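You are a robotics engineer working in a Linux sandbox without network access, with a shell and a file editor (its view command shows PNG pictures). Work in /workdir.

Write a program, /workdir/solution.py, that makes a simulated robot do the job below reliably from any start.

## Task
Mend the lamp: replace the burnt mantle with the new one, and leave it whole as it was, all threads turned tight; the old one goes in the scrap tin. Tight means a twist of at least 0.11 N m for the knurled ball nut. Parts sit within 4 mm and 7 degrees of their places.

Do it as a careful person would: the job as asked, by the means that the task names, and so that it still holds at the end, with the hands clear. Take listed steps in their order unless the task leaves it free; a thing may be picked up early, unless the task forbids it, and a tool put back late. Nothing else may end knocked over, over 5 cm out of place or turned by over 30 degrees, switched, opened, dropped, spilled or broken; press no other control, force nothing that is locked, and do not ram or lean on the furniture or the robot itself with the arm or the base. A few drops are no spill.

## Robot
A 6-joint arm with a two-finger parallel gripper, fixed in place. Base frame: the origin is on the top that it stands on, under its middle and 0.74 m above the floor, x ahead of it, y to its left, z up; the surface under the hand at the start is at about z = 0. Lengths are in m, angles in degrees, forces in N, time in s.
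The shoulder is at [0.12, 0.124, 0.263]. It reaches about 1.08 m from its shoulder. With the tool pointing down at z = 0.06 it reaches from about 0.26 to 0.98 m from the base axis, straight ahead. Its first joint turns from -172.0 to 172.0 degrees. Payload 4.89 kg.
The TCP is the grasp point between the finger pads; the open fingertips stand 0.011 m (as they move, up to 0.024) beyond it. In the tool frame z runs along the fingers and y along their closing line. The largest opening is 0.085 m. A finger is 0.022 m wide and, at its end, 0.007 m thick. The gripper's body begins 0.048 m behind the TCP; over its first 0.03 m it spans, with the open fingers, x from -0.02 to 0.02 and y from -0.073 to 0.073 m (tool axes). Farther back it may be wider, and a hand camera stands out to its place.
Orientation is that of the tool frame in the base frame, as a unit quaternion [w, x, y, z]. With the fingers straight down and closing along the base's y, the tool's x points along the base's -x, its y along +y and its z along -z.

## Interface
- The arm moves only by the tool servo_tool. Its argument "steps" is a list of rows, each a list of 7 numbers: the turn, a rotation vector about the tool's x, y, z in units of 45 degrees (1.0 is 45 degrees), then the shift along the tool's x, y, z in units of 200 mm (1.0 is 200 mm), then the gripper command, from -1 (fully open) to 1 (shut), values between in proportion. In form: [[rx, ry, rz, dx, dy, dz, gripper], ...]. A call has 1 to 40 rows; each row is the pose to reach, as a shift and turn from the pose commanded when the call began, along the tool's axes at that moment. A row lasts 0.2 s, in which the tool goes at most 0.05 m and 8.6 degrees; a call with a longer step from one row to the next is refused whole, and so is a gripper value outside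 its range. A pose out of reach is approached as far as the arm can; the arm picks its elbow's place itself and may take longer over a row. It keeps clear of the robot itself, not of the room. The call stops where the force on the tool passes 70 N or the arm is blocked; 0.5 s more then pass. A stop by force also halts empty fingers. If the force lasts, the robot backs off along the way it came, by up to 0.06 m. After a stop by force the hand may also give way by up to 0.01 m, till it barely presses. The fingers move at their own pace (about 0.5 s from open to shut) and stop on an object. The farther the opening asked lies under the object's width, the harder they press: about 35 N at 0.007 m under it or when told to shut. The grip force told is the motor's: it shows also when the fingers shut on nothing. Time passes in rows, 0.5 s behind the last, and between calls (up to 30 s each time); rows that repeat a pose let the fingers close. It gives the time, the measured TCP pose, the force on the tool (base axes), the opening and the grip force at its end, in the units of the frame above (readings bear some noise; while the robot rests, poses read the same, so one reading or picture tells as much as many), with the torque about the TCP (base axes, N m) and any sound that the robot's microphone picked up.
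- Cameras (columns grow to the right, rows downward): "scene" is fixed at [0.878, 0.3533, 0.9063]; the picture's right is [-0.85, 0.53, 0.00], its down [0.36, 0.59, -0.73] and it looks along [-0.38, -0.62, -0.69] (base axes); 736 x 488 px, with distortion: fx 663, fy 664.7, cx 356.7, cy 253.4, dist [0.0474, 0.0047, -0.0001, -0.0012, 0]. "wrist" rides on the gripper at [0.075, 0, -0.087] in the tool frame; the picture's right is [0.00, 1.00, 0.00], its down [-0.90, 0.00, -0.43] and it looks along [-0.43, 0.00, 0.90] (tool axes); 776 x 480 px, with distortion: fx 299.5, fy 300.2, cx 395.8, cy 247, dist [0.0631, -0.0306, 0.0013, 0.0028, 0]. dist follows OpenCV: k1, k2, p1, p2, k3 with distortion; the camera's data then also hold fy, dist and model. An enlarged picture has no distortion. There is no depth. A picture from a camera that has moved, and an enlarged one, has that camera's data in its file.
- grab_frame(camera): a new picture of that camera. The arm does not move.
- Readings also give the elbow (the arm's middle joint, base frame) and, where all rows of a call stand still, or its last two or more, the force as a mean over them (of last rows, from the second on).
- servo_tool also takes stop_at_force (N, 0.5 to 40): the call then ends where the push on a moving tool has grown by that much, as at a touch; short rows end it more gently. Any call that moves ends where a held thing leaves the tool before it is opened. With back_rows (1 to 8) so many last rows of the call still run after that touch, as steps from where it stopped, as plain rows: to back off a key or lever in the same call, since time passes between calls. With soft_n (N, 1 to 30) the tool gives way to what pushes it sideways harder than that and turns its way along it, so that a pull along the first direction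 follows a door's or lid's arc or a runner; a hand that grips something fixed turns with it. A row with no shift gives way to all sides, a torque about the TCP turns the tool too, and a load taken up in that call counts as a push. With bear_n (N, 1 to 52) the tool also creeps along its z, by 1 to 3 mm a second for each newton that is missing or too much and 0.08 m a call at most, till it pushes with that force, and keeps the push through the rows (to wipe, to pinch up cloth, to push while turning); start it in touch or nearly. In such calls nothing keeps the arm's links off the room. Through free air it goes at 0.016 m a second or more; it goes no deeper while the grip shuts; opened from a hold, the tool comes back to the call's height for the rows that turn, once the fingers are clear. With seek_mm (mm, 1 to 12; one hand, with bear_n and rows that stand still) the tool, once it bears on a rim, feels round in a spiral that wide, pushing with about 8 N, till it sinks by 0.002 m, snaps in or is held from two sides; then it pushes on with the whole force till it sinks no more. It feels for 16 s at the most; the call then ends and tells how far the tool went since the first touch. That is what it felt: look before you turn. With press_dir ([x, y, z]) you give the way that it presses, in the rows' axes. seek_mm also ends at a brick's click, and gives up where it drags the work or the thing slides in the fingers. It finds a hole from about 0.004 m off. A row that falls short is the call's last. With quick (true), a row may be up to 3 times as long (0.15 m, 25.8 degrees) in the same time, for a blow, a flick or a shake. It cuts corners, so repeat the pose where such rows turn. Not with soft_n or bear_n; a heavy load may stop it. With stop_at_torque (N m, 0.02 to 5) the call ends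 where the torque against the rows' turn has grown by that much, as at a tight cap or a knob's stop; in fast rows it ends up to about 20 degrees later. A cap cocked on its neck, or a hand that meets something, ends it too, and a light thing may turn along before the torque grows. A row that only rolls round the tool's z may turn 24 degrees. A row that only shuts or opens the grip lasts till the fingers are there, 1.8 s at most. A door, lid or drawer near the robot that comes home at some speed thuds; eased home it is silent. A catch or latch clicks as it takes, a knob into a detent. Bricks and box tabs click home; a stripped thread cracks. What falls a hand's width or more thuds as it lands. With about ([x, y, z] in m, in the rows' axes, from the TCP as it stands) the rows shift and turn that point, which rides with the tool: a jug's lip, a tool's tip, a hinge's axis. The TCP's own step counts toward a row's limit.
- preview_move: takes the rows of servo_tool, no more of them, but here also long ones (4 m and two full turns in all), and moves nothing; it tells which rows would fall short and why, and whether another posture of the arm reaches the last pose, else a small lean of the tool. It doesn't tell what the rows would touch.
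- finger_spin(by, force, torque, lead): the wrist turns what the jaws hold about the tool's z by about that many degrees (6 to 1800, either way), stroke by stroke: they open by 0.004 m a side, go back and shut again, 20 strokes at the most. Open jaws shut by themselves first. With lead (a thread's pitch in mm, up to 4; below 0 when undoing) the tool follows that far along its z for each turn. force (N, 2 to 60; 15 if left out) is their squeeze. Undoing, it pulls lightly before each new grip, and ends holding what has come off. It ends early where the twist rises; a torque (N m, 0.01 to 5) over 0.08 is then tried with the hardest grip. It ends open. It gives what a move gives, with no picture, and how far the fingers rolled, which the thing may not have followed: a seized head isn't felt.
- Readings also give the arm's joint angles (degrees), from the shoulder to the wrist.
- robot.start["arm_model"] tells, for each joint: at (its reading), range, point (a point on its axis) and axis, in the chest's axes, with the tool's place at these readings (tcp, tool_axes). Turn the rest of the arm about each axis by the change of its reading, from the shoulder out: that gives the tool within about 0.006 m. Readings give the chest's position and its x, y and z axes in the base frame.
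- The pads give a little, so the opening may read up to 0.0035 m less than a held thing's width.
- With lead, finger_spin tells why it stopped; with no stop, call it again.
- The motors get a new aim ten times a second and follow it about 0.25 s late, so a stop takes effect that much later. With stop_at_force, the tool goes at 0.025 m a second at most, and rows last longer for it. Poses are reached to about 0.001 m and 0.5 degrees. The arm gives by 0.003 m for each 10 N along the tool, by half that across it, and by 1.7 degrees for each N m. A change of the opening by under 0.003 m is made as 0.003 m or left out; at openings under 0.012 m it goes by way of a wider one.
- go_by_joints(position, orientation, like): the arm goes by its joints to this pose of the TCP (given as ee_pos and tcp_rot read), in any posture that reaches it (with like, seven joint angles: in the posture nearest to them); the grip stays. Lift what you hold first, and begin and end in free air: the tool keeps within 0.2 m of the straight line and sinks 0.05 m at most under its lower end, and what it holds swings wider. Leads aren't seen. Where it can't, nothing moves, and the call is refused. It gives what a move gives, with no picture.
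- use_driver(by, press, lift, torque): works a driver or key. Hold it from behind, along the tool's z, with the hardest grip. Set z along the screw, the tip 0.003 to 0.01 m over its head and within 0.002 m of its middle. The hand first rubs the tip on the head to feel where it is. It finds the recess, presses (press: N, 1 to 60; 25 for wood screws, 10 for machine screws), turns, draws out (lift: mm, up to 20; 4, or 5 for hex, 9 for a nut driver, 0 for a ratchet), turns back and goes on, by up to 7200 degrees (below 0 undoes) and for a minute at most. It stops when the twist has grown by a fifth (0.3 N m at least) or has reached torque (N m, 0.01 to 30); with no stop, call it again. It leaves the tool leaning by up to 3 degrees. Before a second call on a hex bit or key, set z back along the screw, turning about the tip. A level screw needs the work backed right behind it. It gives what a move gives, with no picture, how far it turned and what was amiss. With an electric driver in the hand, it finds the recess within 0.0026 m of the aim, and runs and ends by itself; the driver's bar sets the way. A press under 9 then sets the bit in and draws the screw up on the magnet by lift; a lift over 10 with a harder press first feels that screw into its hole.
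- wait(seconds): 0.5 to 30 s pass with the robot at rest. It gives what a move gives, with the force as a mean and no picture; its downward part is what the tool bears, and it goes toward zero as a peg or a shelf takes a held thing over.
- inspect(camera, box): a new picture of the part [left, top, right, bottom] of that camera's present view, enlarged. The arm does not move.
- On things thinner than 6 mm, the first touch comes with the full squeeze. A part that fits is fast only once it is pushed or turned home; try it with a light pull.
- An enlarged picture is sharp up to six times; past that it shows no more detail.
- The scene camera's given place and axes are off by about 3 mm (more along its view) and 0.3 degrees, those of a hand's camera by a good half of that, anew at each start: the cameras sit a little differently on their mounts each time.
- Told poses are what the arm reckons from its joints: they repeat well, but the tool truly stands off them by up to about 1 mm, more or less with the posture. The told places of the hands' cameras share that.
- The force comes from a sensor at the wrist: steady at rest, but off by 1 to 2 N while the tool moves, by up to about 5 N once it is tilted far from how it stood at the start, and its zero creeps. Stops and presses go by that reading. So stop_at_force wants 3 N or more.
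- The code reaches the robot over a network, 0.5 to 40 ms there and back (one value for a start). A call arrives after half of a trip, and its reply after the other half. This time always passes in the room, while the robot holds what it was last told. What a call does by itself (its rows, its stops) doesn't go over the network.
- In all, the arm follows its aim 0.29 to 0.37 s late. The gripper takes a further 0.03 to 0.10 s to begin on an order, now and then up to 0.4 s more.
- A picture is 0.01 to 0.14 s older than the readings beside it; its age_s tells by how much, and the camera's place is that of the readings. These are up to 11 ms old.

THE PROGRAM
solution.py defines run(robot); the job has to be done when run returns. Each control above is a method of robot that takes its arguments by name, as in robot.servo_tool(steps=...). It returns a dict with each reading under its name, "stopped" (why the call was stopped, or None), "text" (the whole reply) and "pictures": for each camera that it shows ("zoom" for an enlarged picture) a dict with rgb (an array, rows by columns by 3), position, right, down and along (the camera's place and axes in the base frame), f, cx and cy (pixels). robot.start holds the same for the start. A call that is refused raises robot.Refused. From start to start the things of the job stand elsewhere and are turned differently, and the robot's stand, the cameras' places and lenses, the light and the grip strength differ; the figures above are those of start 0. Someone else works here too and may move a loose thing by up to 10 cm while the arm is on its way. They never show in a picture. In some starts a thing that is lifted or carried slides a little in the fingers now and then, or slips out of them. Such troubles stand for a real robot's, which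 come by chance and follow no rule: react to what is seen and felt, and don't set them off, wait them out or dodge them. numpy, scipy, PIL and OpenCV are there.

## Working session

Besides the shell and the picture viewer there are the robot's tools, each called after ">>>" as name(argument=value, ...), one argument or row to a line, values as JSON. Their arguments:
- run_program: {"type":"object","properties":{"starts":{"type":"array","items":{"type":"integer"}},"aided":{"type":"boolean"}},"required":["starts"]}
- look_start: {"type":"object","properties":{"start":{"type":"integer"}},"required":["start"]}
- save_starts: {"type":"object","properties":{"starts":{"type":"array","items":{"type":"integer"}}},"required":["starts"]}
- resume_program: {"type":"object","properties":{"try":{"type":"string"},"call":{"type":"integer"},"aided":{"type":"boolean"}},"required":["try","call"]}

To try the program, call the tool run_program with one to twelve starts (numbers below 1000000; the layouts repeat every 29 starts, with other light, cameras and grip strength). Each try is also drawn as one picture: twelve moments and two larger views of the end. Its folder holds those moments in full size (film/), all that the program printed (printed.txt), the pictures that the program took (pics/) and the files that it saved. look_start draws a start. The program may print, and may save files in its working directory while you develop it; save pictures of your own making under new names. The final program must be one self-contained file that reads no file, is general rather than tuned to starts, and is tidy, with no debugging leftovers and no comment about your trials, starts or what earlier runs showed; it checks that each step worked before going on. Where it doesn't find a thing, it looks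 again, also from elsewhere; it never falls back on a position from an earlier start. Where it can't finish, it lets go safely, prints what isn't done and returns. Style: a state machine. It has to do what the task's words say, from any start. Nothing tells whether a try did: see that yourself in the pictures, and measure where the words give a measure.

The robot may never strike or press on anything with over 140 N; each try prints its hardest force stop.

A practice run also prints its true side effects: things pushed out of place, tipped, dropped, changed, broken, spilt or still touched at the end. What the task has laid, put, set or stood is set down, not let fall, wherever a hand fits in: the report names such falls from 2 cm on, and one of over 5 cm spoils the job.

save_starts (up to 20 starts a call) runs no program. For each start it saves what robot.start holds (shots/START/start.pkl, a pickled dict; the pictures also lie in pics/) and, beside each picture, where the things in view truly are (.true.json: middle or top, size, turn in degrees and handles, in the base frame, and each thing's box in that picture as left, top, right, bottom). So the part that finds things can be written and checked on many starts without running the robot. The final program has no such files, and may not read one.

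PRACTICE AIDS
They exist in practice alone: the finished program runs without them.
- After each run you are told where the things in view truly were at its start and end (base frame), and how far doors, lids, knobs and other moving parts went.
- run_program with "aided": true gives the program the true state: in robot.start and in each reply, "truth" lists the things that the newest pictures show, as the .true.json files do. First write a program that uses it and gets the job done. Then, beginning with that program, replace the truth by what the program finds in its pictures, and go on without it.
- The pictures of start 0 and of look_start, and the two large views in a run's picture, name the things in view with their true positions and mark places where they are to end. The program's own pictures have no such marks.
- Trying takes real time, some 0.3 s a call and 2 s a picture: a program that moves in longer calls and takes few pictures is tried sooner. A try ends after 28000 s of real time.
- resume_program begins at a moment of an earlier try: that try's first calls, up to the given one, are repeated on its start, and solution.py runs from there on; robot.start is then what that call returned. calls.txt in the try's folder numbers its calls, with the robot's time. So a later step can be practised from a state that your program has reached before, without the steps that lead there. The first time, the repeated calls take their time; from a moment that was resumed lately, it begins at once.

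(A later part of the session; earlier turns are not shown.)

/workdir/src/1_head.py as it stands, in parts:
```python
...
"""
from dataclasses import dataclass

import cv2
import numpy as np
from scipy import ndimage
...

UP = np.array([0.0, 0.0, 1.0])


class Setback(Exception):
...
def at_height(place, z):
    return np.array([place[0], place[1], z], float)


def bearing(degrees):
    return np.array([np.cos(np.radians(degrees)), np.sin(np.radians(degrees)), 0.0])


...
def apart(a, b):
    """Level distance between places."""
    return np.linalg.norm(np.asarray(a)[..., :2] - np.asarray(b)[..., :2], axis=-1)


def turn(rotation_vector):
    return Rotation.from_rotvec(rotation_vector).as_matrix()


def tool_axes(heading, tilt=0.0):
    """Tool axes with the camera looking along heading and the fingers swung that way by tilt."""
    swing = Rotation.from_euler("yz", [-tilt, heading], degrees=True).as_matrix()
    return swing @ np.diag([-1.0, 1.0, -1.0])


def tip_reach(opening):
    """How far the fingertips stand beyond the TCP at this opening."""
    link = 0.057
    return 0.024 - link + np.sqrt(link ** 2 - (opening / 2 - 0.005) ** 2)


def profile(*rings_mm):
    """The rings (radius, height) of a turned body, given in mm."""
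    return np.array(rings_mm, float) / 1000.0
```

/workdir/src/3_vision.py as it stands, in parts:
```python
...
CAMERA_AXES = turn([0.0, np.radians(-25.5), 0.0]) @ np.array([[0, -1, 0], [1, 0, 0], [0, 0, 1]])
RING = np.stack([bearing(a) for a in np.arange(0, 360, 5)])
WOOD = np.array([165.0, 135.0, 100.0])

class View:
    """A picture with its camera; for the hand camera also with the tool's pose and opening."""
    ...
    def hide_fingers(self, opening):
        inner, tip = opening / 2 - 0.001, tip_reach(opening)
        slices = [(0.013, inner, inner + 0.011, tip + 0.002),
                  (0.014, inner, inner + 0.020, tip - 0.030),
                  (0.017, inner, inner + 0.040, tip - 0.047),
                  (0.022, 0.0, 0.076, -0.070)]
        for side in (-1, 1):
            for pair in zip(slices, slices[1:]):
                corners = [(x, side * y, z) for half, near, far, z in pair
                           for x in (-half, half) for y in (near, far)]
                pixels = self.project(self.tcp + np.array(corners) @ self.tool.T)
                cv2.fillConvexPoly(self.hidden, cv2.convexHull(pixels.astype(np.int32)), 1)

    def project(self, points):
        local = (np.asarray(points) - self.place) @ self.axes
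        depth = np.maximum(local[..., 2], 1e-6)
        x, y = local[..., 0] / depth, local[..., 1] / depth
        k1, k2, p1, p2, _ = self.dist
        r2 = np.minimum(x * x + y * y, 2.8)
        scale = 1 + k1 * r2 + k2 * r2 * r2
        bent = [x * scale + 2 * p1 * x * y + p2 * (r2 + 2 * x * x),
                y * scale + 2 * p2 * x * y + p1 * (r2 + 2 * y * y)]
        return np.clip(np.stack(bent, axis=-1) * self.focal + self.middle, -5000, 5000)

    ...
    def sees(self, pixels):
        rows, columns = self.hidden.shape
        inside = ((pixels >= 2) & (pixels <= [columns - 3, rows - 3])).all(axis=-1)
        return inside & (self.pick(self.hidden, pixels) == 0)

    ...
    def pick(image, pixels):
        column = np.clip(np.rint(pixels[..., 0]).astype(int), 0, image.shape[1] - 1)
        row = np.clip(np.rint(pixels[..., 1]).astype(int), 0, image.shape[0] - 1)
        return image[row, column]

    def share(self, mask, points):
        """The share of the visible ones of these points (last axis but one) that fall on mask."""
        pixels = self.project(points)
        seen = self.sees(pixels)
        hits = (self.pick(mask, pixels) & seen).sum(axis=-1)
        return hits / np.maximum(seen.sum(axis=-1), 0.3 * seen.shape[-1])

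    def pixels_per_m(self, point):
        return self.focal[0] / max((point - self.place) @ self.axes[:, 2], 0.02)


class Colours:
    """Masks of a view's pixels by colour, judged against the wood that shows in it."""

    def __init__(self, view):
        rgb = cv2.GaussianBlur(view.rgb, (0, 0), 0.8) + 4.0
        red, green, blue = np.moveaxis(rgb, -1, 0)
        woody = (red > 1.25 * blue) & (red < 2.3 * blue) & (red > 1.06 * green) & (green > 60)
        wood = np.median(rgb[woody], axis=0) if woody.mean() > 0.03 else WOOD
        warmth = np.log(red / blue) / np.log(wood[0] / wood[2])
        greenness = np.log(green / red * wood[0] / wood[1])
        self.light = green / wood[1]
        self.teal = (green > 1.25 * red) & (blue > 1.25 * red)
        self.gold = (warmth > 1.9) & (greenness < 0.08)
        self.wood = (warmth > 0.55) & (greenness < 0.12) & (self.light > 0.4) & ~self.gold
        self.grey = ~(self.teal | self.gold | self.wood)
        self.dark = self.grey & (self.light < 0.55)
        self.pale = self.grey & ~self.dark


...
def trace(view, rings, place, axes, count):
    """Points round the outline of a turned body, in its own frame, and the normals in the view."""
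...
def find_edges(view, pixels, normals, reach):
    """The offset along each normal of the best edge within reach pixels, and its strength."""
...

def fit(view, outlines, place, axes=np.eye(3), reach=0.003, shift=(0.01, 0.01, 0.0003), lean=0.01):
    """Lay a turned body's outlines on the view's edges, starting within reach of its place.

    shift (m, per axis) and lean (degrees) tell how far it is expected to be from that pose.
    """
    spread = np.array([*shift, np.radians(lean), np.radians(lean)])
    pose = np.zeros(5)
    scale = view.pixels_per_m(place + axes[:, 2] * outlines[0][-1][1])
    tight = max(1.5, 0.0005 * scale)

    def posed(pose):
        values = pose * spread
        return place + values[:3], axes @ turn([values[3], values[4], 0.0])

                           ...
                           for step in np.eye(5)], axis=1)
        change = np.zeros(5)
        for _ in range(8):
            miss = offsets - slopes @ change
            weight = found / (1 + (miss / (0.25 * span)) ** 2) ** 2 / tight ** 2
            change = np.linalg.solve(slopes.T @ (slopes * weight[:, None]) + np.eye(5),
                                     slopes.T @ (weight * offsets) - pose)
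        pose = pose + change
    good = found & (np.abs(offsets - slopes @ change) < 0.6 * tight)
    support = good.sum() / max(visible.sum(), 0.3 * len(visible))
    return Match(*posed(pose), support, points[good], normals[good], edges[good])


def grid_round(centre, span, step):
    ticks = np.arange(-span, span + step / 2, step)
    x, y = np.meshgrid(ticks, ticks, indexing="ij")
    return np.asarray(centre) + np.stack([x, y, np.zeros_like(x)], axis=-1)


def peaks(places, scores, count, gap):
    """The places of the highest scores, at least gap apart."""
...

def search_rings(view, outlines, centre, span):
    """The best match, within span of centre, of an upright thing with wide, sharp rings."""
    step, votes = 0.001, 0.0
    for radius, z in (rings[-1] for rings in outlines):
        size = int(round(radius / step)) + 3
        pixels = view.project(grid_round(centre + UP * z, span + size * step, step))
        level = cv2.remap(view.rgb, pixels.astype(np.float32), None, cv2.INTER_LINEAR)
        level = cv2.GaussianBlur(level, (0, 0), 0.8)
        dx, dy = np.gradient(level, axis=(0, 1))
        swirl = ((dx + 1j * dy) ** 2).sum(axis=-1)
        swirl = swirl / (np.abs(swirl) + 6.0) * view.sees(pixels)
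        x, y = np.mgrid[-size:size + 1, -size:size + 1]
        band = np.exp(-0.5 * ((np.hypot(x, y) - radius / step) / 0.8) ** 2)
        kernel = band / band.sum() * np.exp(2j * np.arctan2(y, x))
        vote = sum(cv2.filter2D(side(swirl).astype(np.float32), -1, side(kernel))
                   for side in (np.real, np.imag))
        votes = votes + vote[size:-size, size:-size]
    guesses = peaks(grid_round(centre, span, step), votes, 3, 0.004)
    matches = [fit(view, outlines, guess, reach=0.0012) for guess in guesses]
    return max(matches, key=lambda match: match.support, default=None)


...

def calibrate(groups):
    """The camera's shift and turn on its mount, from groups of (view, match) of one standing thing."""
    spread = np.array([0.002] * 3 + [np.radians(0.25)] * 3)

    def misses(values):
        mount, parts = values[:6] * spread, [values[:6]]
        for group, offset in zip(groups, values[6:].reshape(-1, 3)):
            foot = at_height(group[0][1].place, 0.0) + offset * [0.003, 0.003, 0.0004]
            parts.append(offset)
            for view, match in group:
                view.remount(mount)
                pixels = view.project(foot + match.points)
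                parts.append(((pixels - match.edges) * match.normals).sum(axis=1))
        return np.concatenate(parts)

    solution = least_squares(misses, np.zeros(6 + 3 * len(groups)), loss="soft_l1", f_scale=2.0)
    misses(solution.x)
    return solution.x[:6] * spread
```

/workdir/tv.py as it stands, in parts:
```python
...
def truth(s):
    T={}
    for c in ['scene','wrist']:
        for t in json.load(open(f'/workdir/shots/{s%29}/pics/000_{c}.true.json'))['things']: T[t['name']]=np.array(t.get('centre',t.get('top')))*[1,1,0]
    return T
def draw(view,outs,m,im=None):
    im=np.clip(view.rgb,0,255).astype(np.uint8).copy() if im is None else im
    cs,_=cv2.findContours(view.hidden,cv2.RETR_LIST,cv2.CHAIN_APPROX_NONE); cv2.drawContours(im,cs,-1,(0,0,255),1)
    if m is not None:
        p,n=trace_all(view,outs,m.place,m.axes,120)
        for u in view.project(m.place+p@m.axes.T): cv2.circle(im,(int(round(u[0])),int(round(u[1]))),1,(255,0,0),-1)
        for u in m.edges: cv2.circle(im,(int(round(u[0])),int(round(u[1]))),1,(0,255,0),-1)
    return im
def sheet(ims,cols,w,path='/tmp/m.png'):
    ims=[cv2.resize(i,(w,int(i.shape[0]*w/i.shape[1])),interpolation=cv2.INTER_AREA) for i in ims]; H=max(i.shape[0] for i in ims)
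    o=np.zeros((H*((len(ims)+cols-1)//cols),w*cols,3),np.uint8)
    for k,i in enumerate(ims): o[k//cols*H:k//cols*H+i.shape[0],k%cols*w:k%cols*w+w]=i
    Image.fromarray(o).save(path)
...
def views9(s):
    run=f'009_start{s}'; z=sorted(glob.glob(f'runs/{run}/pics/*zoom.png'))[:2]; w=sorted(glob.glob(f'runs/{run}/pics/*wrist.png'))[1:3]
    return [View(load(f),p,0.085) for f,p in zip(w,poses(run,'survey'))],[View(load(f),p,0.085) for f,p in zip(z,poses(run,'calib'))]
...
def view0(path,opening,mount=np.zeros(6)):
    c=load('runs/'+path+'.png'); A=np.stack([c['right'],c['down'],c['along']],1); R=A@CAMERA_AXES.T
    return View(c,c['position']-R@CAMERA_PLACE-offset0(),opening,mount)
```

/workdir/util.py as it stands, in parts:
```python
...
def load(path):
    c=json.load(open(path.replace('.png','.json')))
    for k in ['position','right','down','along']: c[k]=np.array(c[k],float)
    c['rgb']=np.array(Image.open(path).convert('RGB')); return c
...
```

View /tmp/m.png

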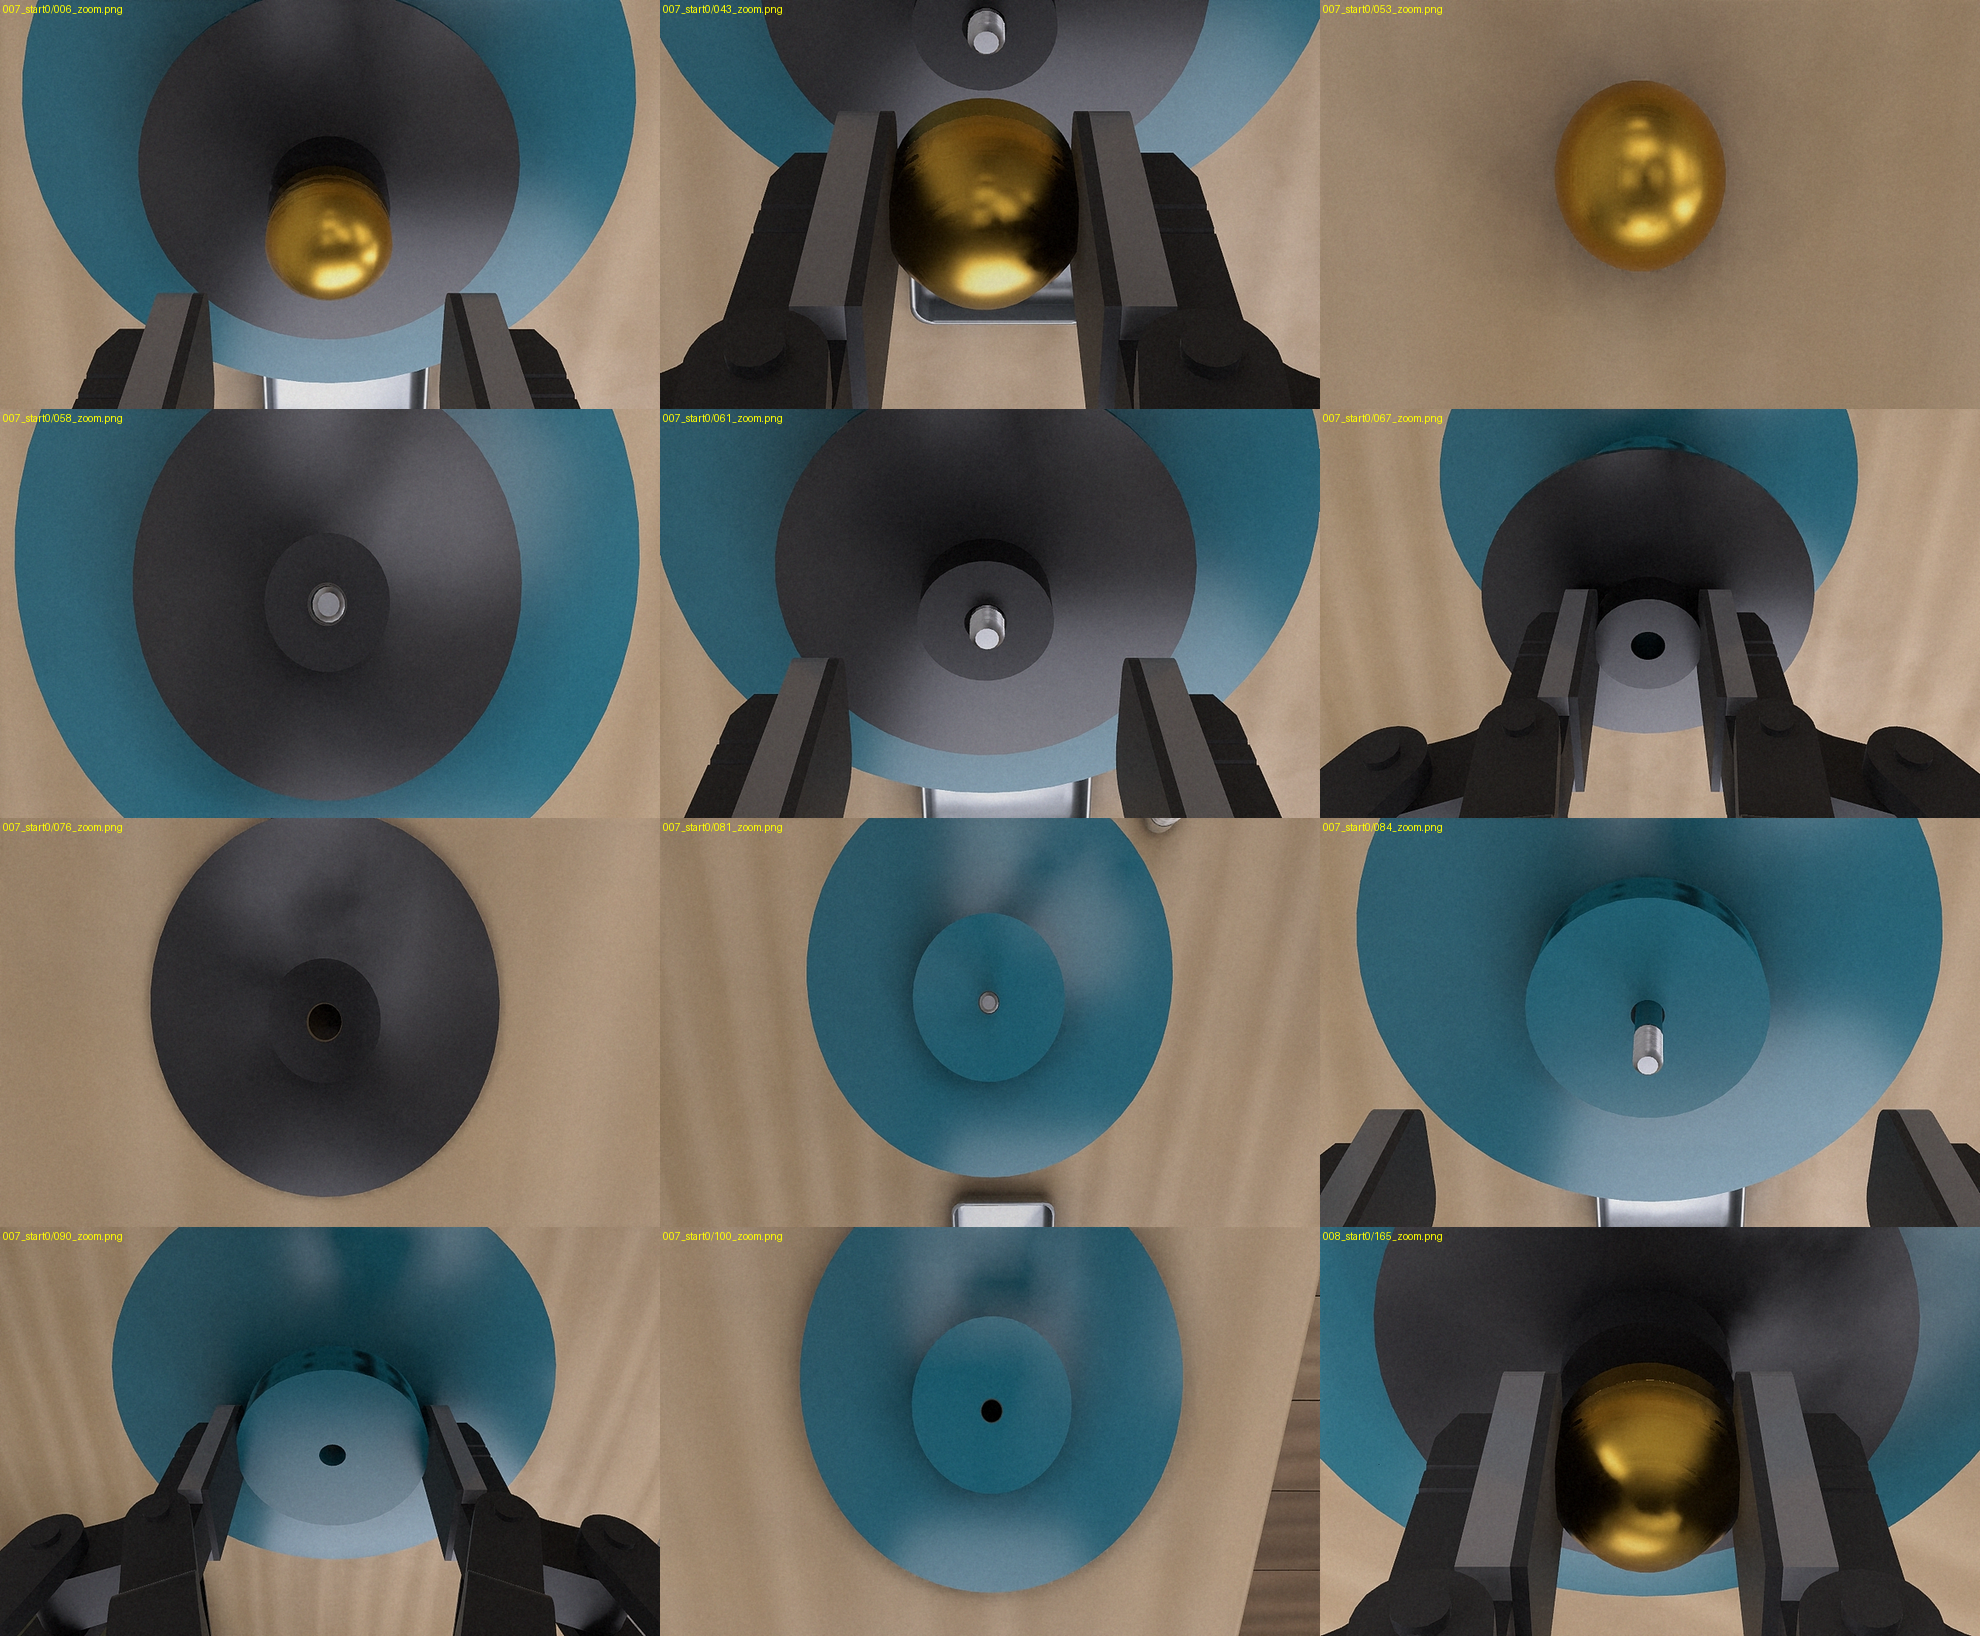

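```bash
cd /workdir && cat >> tv.py <<'E'
def refine(name,rings,items,sig=0.6,zsig=0.0004,rounds=4,show=None):
    # items: (view, foot guess); returns refined rings (mm)
    r0=np.array(rings,float); rings=r0.copy(); feet=[np.array(f,float) for v,f in items]; z0=[f[2] for f in feet]
    for it in range(rounds):
        obs=[]
        for k,(v,f) in enumerate(items):
            p,n=trace(v,rings/1e3,feet[k],np.eye(3),160); px=v.project(feet[k]+p)
            off,st=find_edges(v,px,n,max(2.5,v.pixels_per_m(feet[k]+UP*rings[-1,1]/1e3)*0.0012/(1+it)))
            ok=v.sees(px)&(st>1.5); obs.append((px[ok]+n[ok]*off[ok,None],n[ok]))
        th=np.radians(np.arange(0,360,2)); C=np.stack([np.cos(th),np.sin(th),0*th],1)
        def res(x):
            R=r0+x[:r0.size].reshape(-1,2); pts=np.concatenate([C*a+UP*b for a,b in R/1e3]); out=[x[:r0.size]/sig]
            for k,(v,f) in enumerate(items):
                d=x[r0.size+3*k:][:3]; px=v.project(np.array(f)+d/1e3+pts); e,n=obs[k]
                s=np.sign(((e-px.mean(0))*n).sum(1))[:,None]*n
                out+= [((px@s.T).max(0)-(e*s).sum(1))*0.5,d/[2,2,zsig*1e3]]
            return np.concatenate(out)
        r=least_squares(res,np.zeros(r0.size+3*len(items)),loss='soft_l1',f_scale=0.7,diff_step=None,x_scale=1.0)
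        rings=r0+r.x[:r0.size].reshape(-1,2); D=r.x[r0.size:].reshape(-1,3); feet=[np.array(f)+d/1e3 for (v,f),d in zip(items,D)]
    print(name,np.round(rings,1).tolist(),'rms %.2f'%(2*np.median(np.abs(r.fun))),np.round(D,1).tolist())
    if show is not None:
        for (v,f),q in zip(items,feet): show.append(draw(v,(rings/1e3,),fit(v,(rings/1e3,),q,reach=0.0005)))
    return rings
E
cat > t6.py <<'E'
from tv import *
L=truth(0)['camp lamp base']; M=np.load('mount0.npy'); ims=[]
def V(r,n,op=0.04): return view0(f'00{r}_start0/pics/{n:03d}_zoom',op,M)
B=L+0.0245*bearing(-167)
a=[V(7,3),V(7,6),V(7,58),V(7,61),V(7,81,.07),V(7,84,.07),V(8,185),V(8,142,.07)]
refine('brim',[(71.7,188),(71.7,191)],[(v,L) for v in a],sig=2,zsig=0.0001)
refine('cover',[(39.8,214.8),(39.8,216.8)],[(v,L) for v in a[:4]+a[6:7]],sig=2,zsig=0.0001)
refine('neck',[(27,214)],[(v,L) for v in a[4:6]+a[7:]],sig=2,zsig=0.0001)
refine('boss',[(12,230.5)],[(v,L) for v in a[2:4]],sig=2,zsig=0.0001)
refine('tip',[(2,236)],[(v,L) for v in a[2:6]+[V(7,43,.023)]],sig=1,zsig=0.0001)
h=V(7,43,.023); print(h.tcp)
refine('nut',[(9,0),(9,2),(11.5,6),(11.5,14),(9,18.5),(4,21.3)],[(a[0],L+UP*.2305),(a[1],L+UP*.2305),(a[6],L+UP*.2305),(h,h.tcp-UP*0.027),(V(8,165,.023),L+UP*.236)],sig=2,show=ims)
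refine('tray out',[(57.5,104),(57.5,106)],[(v,L) for v in [V(7,130),V(8,80),V(8,88,.022),V(8,107,.022),V(8,114)]],sig=2,zsig=0.0001)
refine('tray in',[(54,106)],[(v,L) for v in [V(7,130),V(8,80),V(8,88,.022),V(8,107,.022),V(8,114)]],sig=2,zsig=0.0001)
refine('globe out',[(51,188)],[(v,L) for v in [V(7,104),V(8,61,.018)]]+[(V(8,119,.018),np.array([0.697,-0.14,-0.098]))],sig=2,zsig=0.0001)
refine('globe in',[(48,188)],[(v,L) for v in [V(7,104),V(8,61,.018)]]+[(V(8,119,.018),np.array([0.697,-0.14,-0.098]))],sig=2,zsig=0.0001)
refine('flange',[(9.5,114),(9.5,116)],[(v,B) for v in [V(8,88,.022),V(8,107,.022)]],sig=1,zsig=0.0001,show=ims)
refine('pegtop',[(3,130)],[(v,B) for v in [V(8,88,.022),V(8,107,.022)]],sig=1,zsig=0.0001,show=ims)
refine('mantle',MANTLE_BODY*1e3,[(V(8,80),B+UP*.116),(V(8,114),B+UP*.116),(V(8,100),truth(0)['new mantle']),(V(7,130),B+UP*.116)],sig=1,show=ims)
sheet(ims,4,500)
E
python t6.py
```

```text
brim [[71.7, 188.0], [72.4, 188.9]] rms 0.15 [[-0.1, 0.3, 0.1], [0.4, 0.5, -0.0], [0.2, -0.1, 0.0], [0.5, 0.1, -0.0], [0.3, -0.0, 0.0], [0.8, 0.2, 0.0], [0.9, 0.8, -0.2], [1.3, 0.5, -0.0]]
cover [[39.8, 214.8], [40.3, 214.4]] rms 0.18 [[0.0, 0.2, 0.0], [0.9, 0.4, -0.0], [0.4, -0.2, 0.0], [1.1, -0.0, 0.0], [1.1, 0.8, -0.1]]
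neck [[27.1, 213.5]] rms 0.12 [[0.5, -0.1, 0.0], [0.8, 0.1, -0.0], [1.3, 0.4, -0.0]]
boss [[12.1, 229.8]] rms 0.10 [[0.4, -0.3, 0.0], [0.9, -0.1, -0.0]]
tip [[2.0, 236.4]] rms 0.07 [[0.5, -0.0, -0.0], [0.3, 0.2, 0.0], [0.6, 0.1, -0.0], [0.6, 0.3, 0.0], [0.5, 0.1, 0.0]]
[ 0.57 -0.3   0.3 ]
nut [[8.8, 0.1], [9.0, 2.0], [11.3, 4.5], [11.5, 14.1], [8.4, 19.3], [4.0, 21.3]] rms 0.24 [[0.2, 0.1, 0.1], [0.1, 0.3, 0.1], [0.2, 0.4, -0.1], [-0.3, 0.1, 0.3], [0.1, 0.1, -0.7]]
tray out [[56.2, 97.6], [57.4, 106.2]] rms 0.23 [[0.0, 0.7, 0.0], [0.2, 0.6, -0.0], [0.5, 0.5, 0.0], [0.5, 0.5, 0.0], [0.3, 0.4, 0.0]]
tray in [[54.4, 106.0]] rms 0.28 [[0.0, 0.7, 0.0], [0.5, 0.7, -0.1], [0.7, 0.6, 0.0], [0.8, 0.6, 0.0], [0.6, 0.4, -0.0]]
globe out [[51.2, 188.0]] rms 0.20 [[0.3, 0.2, 0.1], [0.1, 0.5, -0.0], [-0.3, 1.6, -0.0]]
globe in [[47.5, 187.8]] rms 0.23 [[0.3, 0.2, 0.1], [0.1, 0.5, -0.0], [-0.2, 1.4, -0.0]]
flange [[9.4, 113.8], [9.5, 116.6]] rms 0.15 [[0.7, 0.3, 0.0], [0.7, 0.4, 0.0]]
pegtop [[2.9, 129.7]] rms 0.11 [[-0.7, -0.0, -0.0], [-0.9, -0.0, -0.0]]
mantle [[11.3, 0.4], [11.4, 14.0], [11.7, 23.9], [11.4, 34.0], [8.2, 42.6], [5.2, 45.2]] rms 0.27 [[0.5, 0.3, -0.0], [0.0, 0.3, 0.2], [-0.0, 0.3, 0.1], [0.7, 0.6, -0.1]]
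```

View /tmp/m.png

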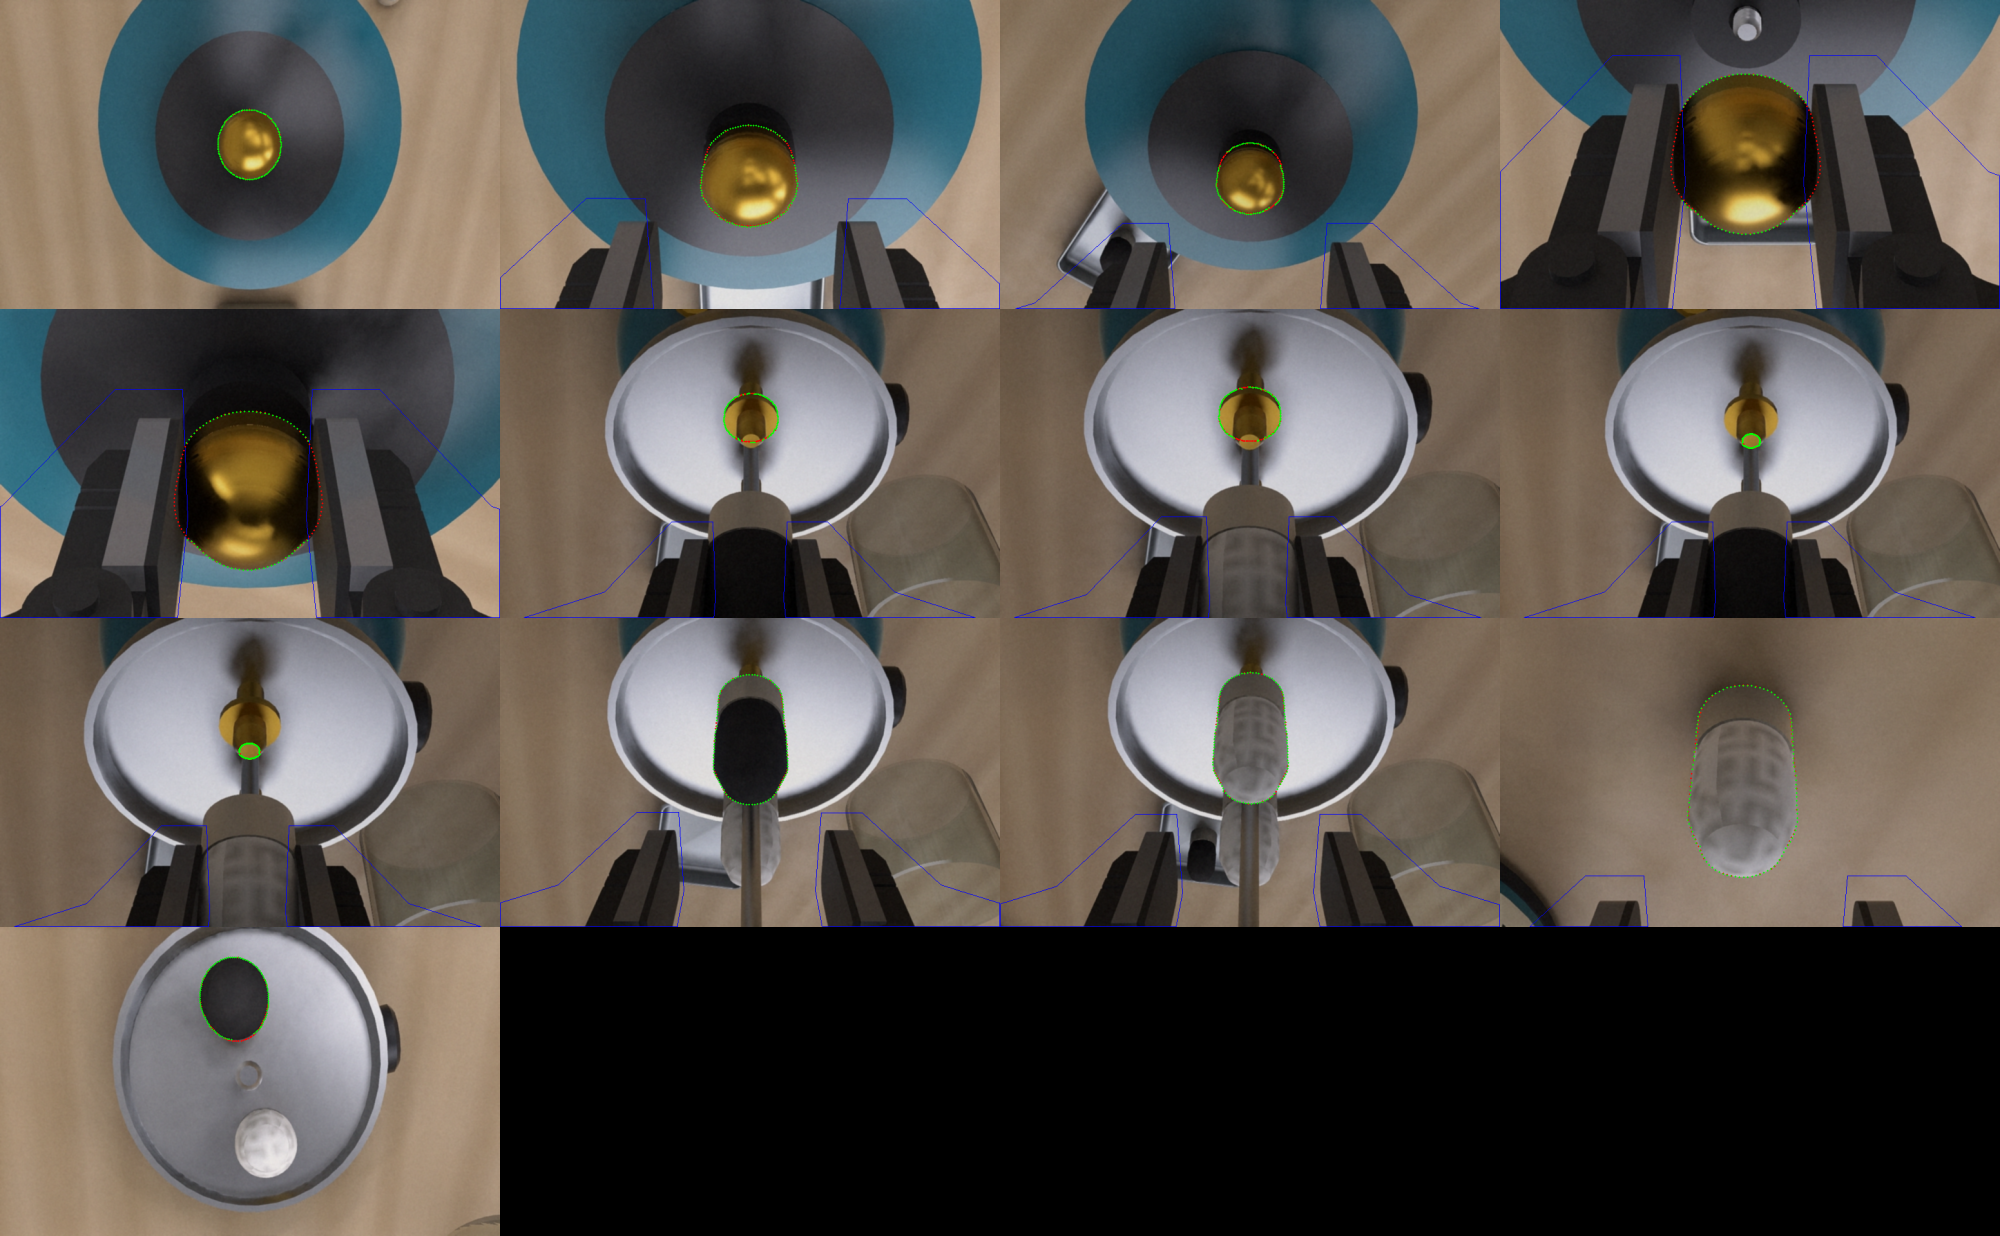

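```bash
cd /workdir && python - <<'E'
s=open('src/1_head.py').read()
s=s.replace("from dataclasses import dataclass\n","from dataclasses import dataclass\nfrom enum import Enum, auto\nfrom functools import cached_property\n")
s=s.replace('''def tip_reach(''','''def facing(heading):
    """Upright axes with x along heading."""
    return turn(UP * np.radians(heading))


def tip_reach(''')
s=s.replace('''    swing = Rotation.from_euler("yz", [-tilt, heading], degrees=True).as_matrix()
    return swing @ np.diag([-1.0, 1.0, -1.0])
''','''    return facing(heading) @ turn([0.0, np.radians(180.0 - tilt), 0.0])
''')
a=s.index('def tool_axes'); b=s.index('def facing'); c=s.index('def tip_reach')
s=s[:a]+s[b:c]+s[a:b]+s[c:]
open('src/1_head.py','w').write(s)
E
cat > src/2_parts.py <<'E'
# ---------------------------------------------------------------- the things of the job

@dataclass(frozen=True, eq=False)
class Thing:
    name: str
    colour: str         # name of its mask in Colours
    outlines: tuple     # profiles whose outlines show from above; heights count from the foot
    radius: float
    height: float

    @property
    def core(self):
        """Points that show in its colour."""
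        return np.concatenate([RING[::9] * 0.8 * r + UP * z for r, z in self.outlines[0][1:]])


@dataclass(frozen=True, eq=False)
class Part(Thing):
    seat: float         # height of its foot on the lamp
    entry: float        # height of its foot where it meets what guides it there
    grip: tuple         # place of the TCP from its foot: ahead, to the left, up
    width: float        # what the jaws read on it
    opening: float      # opening with which the jaws pass it
    tilt: float = 0.0   # swing of the hand that keeps it off the lamp's rod
    squeeze: float = 0.0    # opening asked for to hold it

    def grip_place(self, foot, heading):
        return foot + facing(heading) @ self.grip


MANTLE = profile((11.4, 0), (11.4, 14), (11.7, 24), (11.4, 34), (8.2, 42.5), (5.2, 45))
BALL = profile((9, 0), (9, 2), (11.4, 4.5), (11.5, 14), (8.4, 19.3), (4, 21.3))
BRIM = profile((72, 7), (72, 9))

NUT = Part("ball nut", "gold", (BALL,), 0.0115, 0.0213,
           seat=0.2305, entry=0.236, grip=(0, 0, 0.0265), width=0.0228, opening=0.036)
COVER = Part("rain cover", "grey", (profile((40, 0), (40, 1.5)), profile((12, 16.5))), 0.040, 0.0165,
             seat=0.214, entry=0.236, grip=(0, 0, 0.0325), width=0.024, opening=0.040)
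HOOD = Part("hood", "teal", (BRIM, profile((27, 33))), 0.072, 0.033,
            seat=0.181, entry=0.208, grip=(0, 0, 0.0405), width=0.0535, opening=0.070)
GLOBE = Part("globe", "clear", (profile((51, 89.9), (51, 90)), profile((47.5, 90))), 0.051, 0.090,
             seat=0.098, entry=0.106, grip=(0.005, 0.049, 0.092), width=0.005, opening=0.020, tilt=-35)
BURNT, NEW = (Part(name, colour, (MANTLE,), 0.0115, 0.045, seat=0.116, entry=0.128, grip=(0, 0, 0.034),
                   width=0.0224, opening=0.036, tilt=20, squeeze=0.020)
              for name, colour in (("burnt mantle", "black"), ("new mantle", "pale")))

TIN = Thing("scrap tin", "grey", (profile((50, 0), (50, 15), (30, 15), (10, 15)),), 0.065, 0.022)
CLOSED_LAMP = Thing("lamp", "teal", (BRIM + [0, HOOD.seat],), 0.072, 0.252)
OPEN_LAMP = Thing("lamp", "grey", (profile((56.5, 98), (57.5, 106)), profile((54.5, 106))), 0.066, 0.236)
PEG = Thing("peg", "gold", (profile((9.5, 114), (9.5, 116)), profile((3, 128))), 0.0095, 0.128)
ROD_TIP = (profile((2, 236)),)
PEG_OUT = 0.0245
PITCH = 0.001
TIN_FLOOR = 0.004


E
python - <<'E'
s=open('/workdir/src/1_head.py').read()
s=s.replace("UP = np.array([0.0, 0.0, 1.0])\n","UP = np.array([0.0, 0.0, 1.0])\nRING = np.array([[np.cos(a), np.sin(a), 0.0] for a in np.radians(np.arange(0, 360, 5))])\n")
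open('/workdir/src/1_head.py','w').write(s)
s=open('/workdir/src/3_vision.py').read()
s=s.replace("RING = np.stack([bearing(a) for a in np.arange(0, 360, 5)])\n","")
s=s.replace("""        slices = [(0.013, inner, inner + 0.011, tip + 0.002),
                  (0.014, inner, inner + 0.020, tip - 0.030),""","""        slices = [(0.012, inner, inner + 0.010, tip),
                  (0.013, inner, inner + 0.019, tip - 0.030),""")
s=s.replace("inner, tip = opening / 2 - 0.001,","inner, tip = opening / 2 - 0.0005,")
s=s.replace('''    def project(self, points):''','''    @cached_property
    def colours(self):
        return Colours(self.rgb)

    def project(self, points):''')
s=s.replace('''    def share(self, mask, points):
        """The share of the visible ones of these points (last axis but one) that fall on mask."""
        pixels = self.project(points)
        seen = self.sees(pixels)
        hits = (self.pick(mask, pixels) & seen).sum(axis=-1)
''','''    def share(self, colour, points):
        """The share of the visible ones of these points (last axis but one) that have this colour."""
        pixels = self.project(points)
        seen = self.sees(pixels)
        hits = (self.pick(getattr(self.colours, colour), pixels) & seen).sum(axis=-1)
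''')
s=s.replace('''    def __init__(self, view):
        rgb = cv2.GaussianBlur(view.rgb, (0, 0), 0.8) + 4.0''','''    def __init__(self, rgb):
        rgb = cv2.GaussianBlur(rgb, (0, 0), 0.8) + 4.0''')
s=s.replace('''        self.dark = self.grey & (self.light < 0.55)
        self.pale = self.grey & ~self.dark
''','''        self.black = self.grey & (self.light < 0.4)
        self.pale = self.grey & (self.light > 0.6)
        self.clear = ~self.teal
''')
s=s.replace('''def fit(view, outlines, place, axes=np.eye(3), reach=0.003, shift=(0.01, 0.01, 0.0003), lean=0.01):
    """Lay a turned body's outlines on the view's edges, starting within reach of its place.

    shift (m, per axis) and lean (degrees) tell how far it is expected to be from that pose.
    """
    spread = np.array([*shift, np.radians(lean), np.radians(lean)])''','''def fit(view, outlines, place, axes=np.eye(3), reach=0.003, shift=(0.01, 0.01, 0.0003), lean=(0, 0)):
    """Lay a turned body's outlines on the view's edges, starting within reach of its place.

    shift (along its axes) and lean (about its x and y) tell how far it may be from that pose.
    """
    spread = np.array([*shift, *np.radians(lean)])''')
s=s.replace("return place + values[:3], axes @","return place + axes @ values[:3], axes @")
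s=s.replace("< 0.6 * tight)","< 0.8 * tight)")
a=s.index('def search_rings'); b=s.index('def calibrate')
s=s[:a]+'''def ring_guesses(view, thing, centre, span):
    """Places within span of centre at which the rings of a wide thing lie on edges."""
    step, votes = 0.001, 0.0
    for radius, z in (rings[-1] for rings in thing.outlines):
        size = int(round(radius / step)) + 3
        pixels = view.project(grid_round(centre + UP * z, span + size * step, step))
        level = cv2.remap(view.rgb, pixels.astype(np.float32), None, cv2.INTER_LINEAR)
        level = cv2.GaussianBlur(level, (0, 0), 0.8)
        dx, dy = np.gradient(level, axis=(0, 1))
        swirl = ((dx + 1j * dy) ** 2).sum(axis=-1)
        swirl = swirl / (np.abs(swirl) + 6.0) * view.sees(pixels)
        x, y = np.mgrid[-size:size + 1, -size:size + 1]
        band = np.exp(-0.5 * ((np.hypot(x, y) - radius / step) / 0.8) ** 2)
        kernel = band / band.sum() * np.exp(2j * np.arctan2(y, x))
        vote = sum(cv2.filter2D(side(swirl).astype(np.float32), -1, side(kernel))
                   for side in (np.real, np.imag))
        votes = votes + vote[size:-size, size:-size]
    return peaks(grid_round(centre, span, step), votes, 4, 0.004)


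def colour_guesses(views, thing, centre, span):
    """Places within span of centre at which a patch of the thing's colour shows amid the table."""
    places = grid_round(centre, span, max(span / 120, 0.0015))
    feet, scores = places[..., None, :], 0.0
    surround = RING[::6] * (thing.radius + 0.022) + UP * thing.height / 2
    for view in views:
        patch = view.share(thing.colour, feet + thing.core)
        amid = 1 - view.share(thing.colour, feet + surround)
        scores = scores + patch * amid * (0.4 + 0.6 * view.share("wood", feet + surround))
        scores = scores - 0.5 * view.share("wood", feet + thing.core)
    scores = ndimage.gaussian_filter(scores, thing.radius / 6 / apart(places[0, 0], places[0, 1]))
    return peaks(places, scores - 0.3, 3, 2 * thing.radius)


def best_match(view, thing, matches):
    """The best of those matches that have both the thing's outline and its colour, or None."""
    sound = [match for match in matches if match.support > 0.6
             and view.share(thing.colour, match.place + thing.core @ match.axes.T) > 0.5]
    return max(sound, key=lambda match: match.support, default=None)


def spot(view, thing, centre, span):
    """The place of an upright thing within span of centre, or None."""
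    if thing is TIN:
        return next(iter(colour_guesses([view], thing, centre, span)), None)
    if thing.radius > 0.03:
        guesses, reach = ring_guesses(view, thing, centre, span), 0.0012
    else:
        guesses, reach = colour_guesses([view], thing, centre, span), 0.003
    match = best_match(view, thing, [fit(view, thing.outlines, guess, reach=reach) for guess in guesses])
    return match and at_height(match.place, centre[2])


def lamp_likeness(view, places):
    """How well the colours of a whole lamp show at these places, from 0 to 1."""
    places, ring = places[..., None, :], RING[::6]
    hood = view.share("teal", places + ring * 0.062 + UP * 0.190)
    cover = view.share("grey", places + ring * 0.028 + UP * 0.219)
    nut = view.share("gold", places + ring[::2] * 0.006 + UP * 0.243)
    tank = view.share("teal", places + ring * 0.050 + UP * 0.030)
    beside = view.share("teal", places + ring * 0.100 + UP * 0.215)
    return (2 * hood + cover + nut + tank - beside) / 5


'''+s[b:]
open('/workdir/src/3_vision.py','w').write(s)
E
cat > src/4_table.py <<'E'
class Table:
    """What the views show of the table round the lamp: its bare top and what stands on it."""

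    CELL = 0.01
    LEVELS = UP * np.arange(0.02, 0.29, 0.03)[:, None]

    def __init__(self, lamp):
        self.seeds = lamp + RING * 0.15
        self.cells = grid_round(lamp, 0.6, self.CELL)
        self.seen, self.wood, self.top, self.taken = np.zeros((4, *self.cells.shape[:2]), bool)
        self.air = np.zeros((*self.seen.shape, len(self.LEVELS)), bool)

    def add(self, view):
        wood = ndimage.binary_opening(view.colours.wood, np.ones((5, 5)))
        pixels = view.project(self.cells)
        seen = view.sees(pixels)
        self.seen |= seen
        self.wood |= seen & view.pick(wood, pixels)
        self.top |= seen & view.pick(self.top_in(view, wood), pixels)
        self.taken[seen] = ~view.pick(wood, pixels)[seen]
        pixels = view.project(self.cells[..., None, :] + self.LEVELS)
        self.air |= view.sees(pixels) & view.pick(wood, pixels)

    def top_in(self, view, wood):
        """The wood that joins the lamp's surroundings with no edge between, unlike the floor."""
        shade = cv2.GaussianBlur(np.log(view.colours.light), (0, 0), 1.0)
        plain = wood & (np.hypot(*np.gradient(shade)) < 0.02)
        regions, _ = ndimage.label(ndimage.binary_opening(plain, np.ones((9, 9))))
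        pixels = view.project(self.seeds)
        votes = np.bincount(view.pick(regions, pixels)[view.sees(pixels)], minlength=1)
        votes[0] = 0
        return np.isin(regions, np.flatnonzero(votes >= 6))

    def room(self):
        """For each cell, the distance to the table's edge or the nearest thing, of old or of late."""
        top = ndimage.binary_closing(self.top, np.ones((2, 2)))
        return tuple(ndimage.distance_transform_edt(free) * self.CELL for free in (top, top & ~self.taken))

    def clutter(self, known):
        """Points that may lie in tall things other than the known ones (pairs of foot and radius)."""
        covered = self.seen & ~self.wood
        for foot, radius in known:
            covered &= apart(self.cells, foot) > radius + 0.04
        covered = ndimage.binary_opening(covered, np.ones((4, 4)))
        near = ndimage.binary_dilation(covered, iterations=2)
        return (self.cells[..., None, :] + self.LEVELS)[near[..., None] & ~self.air]


E
cat > t7.py <<'E'
from tv import *
import sys
ims=[]
for s in [1,4,5,6,12,14,21,25]:
    d=pickle.load(open(f'shots/{s}/start.pkl','rb')); T=truth(s); L=T['camp lamp base']
    vs=[View(d['pictures']['scene']),View(d['pictures']['wrist'],d['ee_pos'],d['width'])]+views9(s)[0]
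    t=time.time(); tb=Table(L)
    for v in vs: tb.add(v)
    g={k:colour_guesses(vs,k,L,0.5) for k in (NEW,TIN)}
    print(s,[np.round(1e3*apart(x,T['new mantle'])) for x in g[NEW]],[np.round(1e3*apart(x,T.get('mantle scrap',np.zeros(3)))) for x in g[TIN]],[1e3*apart(spot(v,CLOSED_LAMP,L+[.05,.03,0],0.13),L) for v in vs[2:]],'%.1fs'%(time.time()-t))
    cl=tb.clutter([(L,0.072),(g[NEW][0],0.012),(g[TIN][0],0.065)])
    im=np.zeros(tb.top.shape+(3,),np.uint8); im[tb.seen]=60; im[tb.wood]=(120,70,30); im[tb.top]=(220,190,140); im[tb.top&tb.taken]=(170,190,140)
    for p in cl: k=np.rint((p-tb.cells[0,0])/0.01).astype(int); im[k[0],k[1]]=(0,0,80+600*p[2])
    for k,c in ((NEW,(255,0,0)),(TIN,(0,255,0))):
        for p in g[k][:1]: q=np.rint((p-tb.cells[0,0])/0.01).astype(int); im[q[0]-1:q[0]+2,q[1]-1:q[1]+2]=c
    ims.append(cv2.resize(im[::-1,::-1],None,fx=4,fy=4,interpolation=cv2.INTER_NEAREST))
sheet(ims,4,484)
E
python t7.py
```

```text
1 [np.float64(1.0), np.float64(104.0), np.float64(446.0)] [np.float64(4.0), np.float64(399.0), np.float64(504.0)] [np.float64(2.300262308448504), np.float64(3.4453553721230765)] 5.9s
4 [np.float64(4.0), np.float64(211.0), np.float64(260.0)] [np.float64(1.0), np.float64(655.0), np.float64(365.0)] [np.float64(1.977907778919109), np.float64(2.846044761738923)] 5.7s
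5 [np.float64(4.0), np.float64(409.0), np.float64(385.0)] [np.float64(858.0), np.float64(1089.0), np.float64(154.0)] [np.float64(1.811742150444936), np.float64(3.778414401739547)] 5.4s
6 [np.float64(3.0), np.float64(108.0), np.float64(268.0)] [np.float64(14.0), np.float64(415.0), np.float64(356.0)] [np.float64(2.6318243162095984), np.float64(3.435006520361843)] 5.4s
12 [np.float64(4.0), np.float64(161.0), np.float64(232.0)] [np.float64(7.0), np.float64(319.0), np.float64(295.0)] [np.float64(2.4471797326562625), np.float64(3.053567439816395)] 5.7s
14 [np.float64(5.0), np.float64(327.0), np.float64(374.0)] [np.float64(9.0), np.float64(503.0), np.float64(163.0)] [np.float64(2.893110850041116), np.float64(1.6836272598434685)] 5.7s
21 [np.float64(2.0), np.float64(158.0), np.float64(162.0)] [np.float64(4.0), np.float64(428.0), np.float64(226.0)] [np.float64(4.35851315189475), np.float64(2.352415199330319)] 5.5s
25 [np.float64(3.0), np.float64(431.0), np.float64(188.0)] [np.float64(4.0), np.float64(512.0), np.float64(386.0)] [np.float64(1.008053352652479), np.float64(1.5278723434373633)] 5.4s
```

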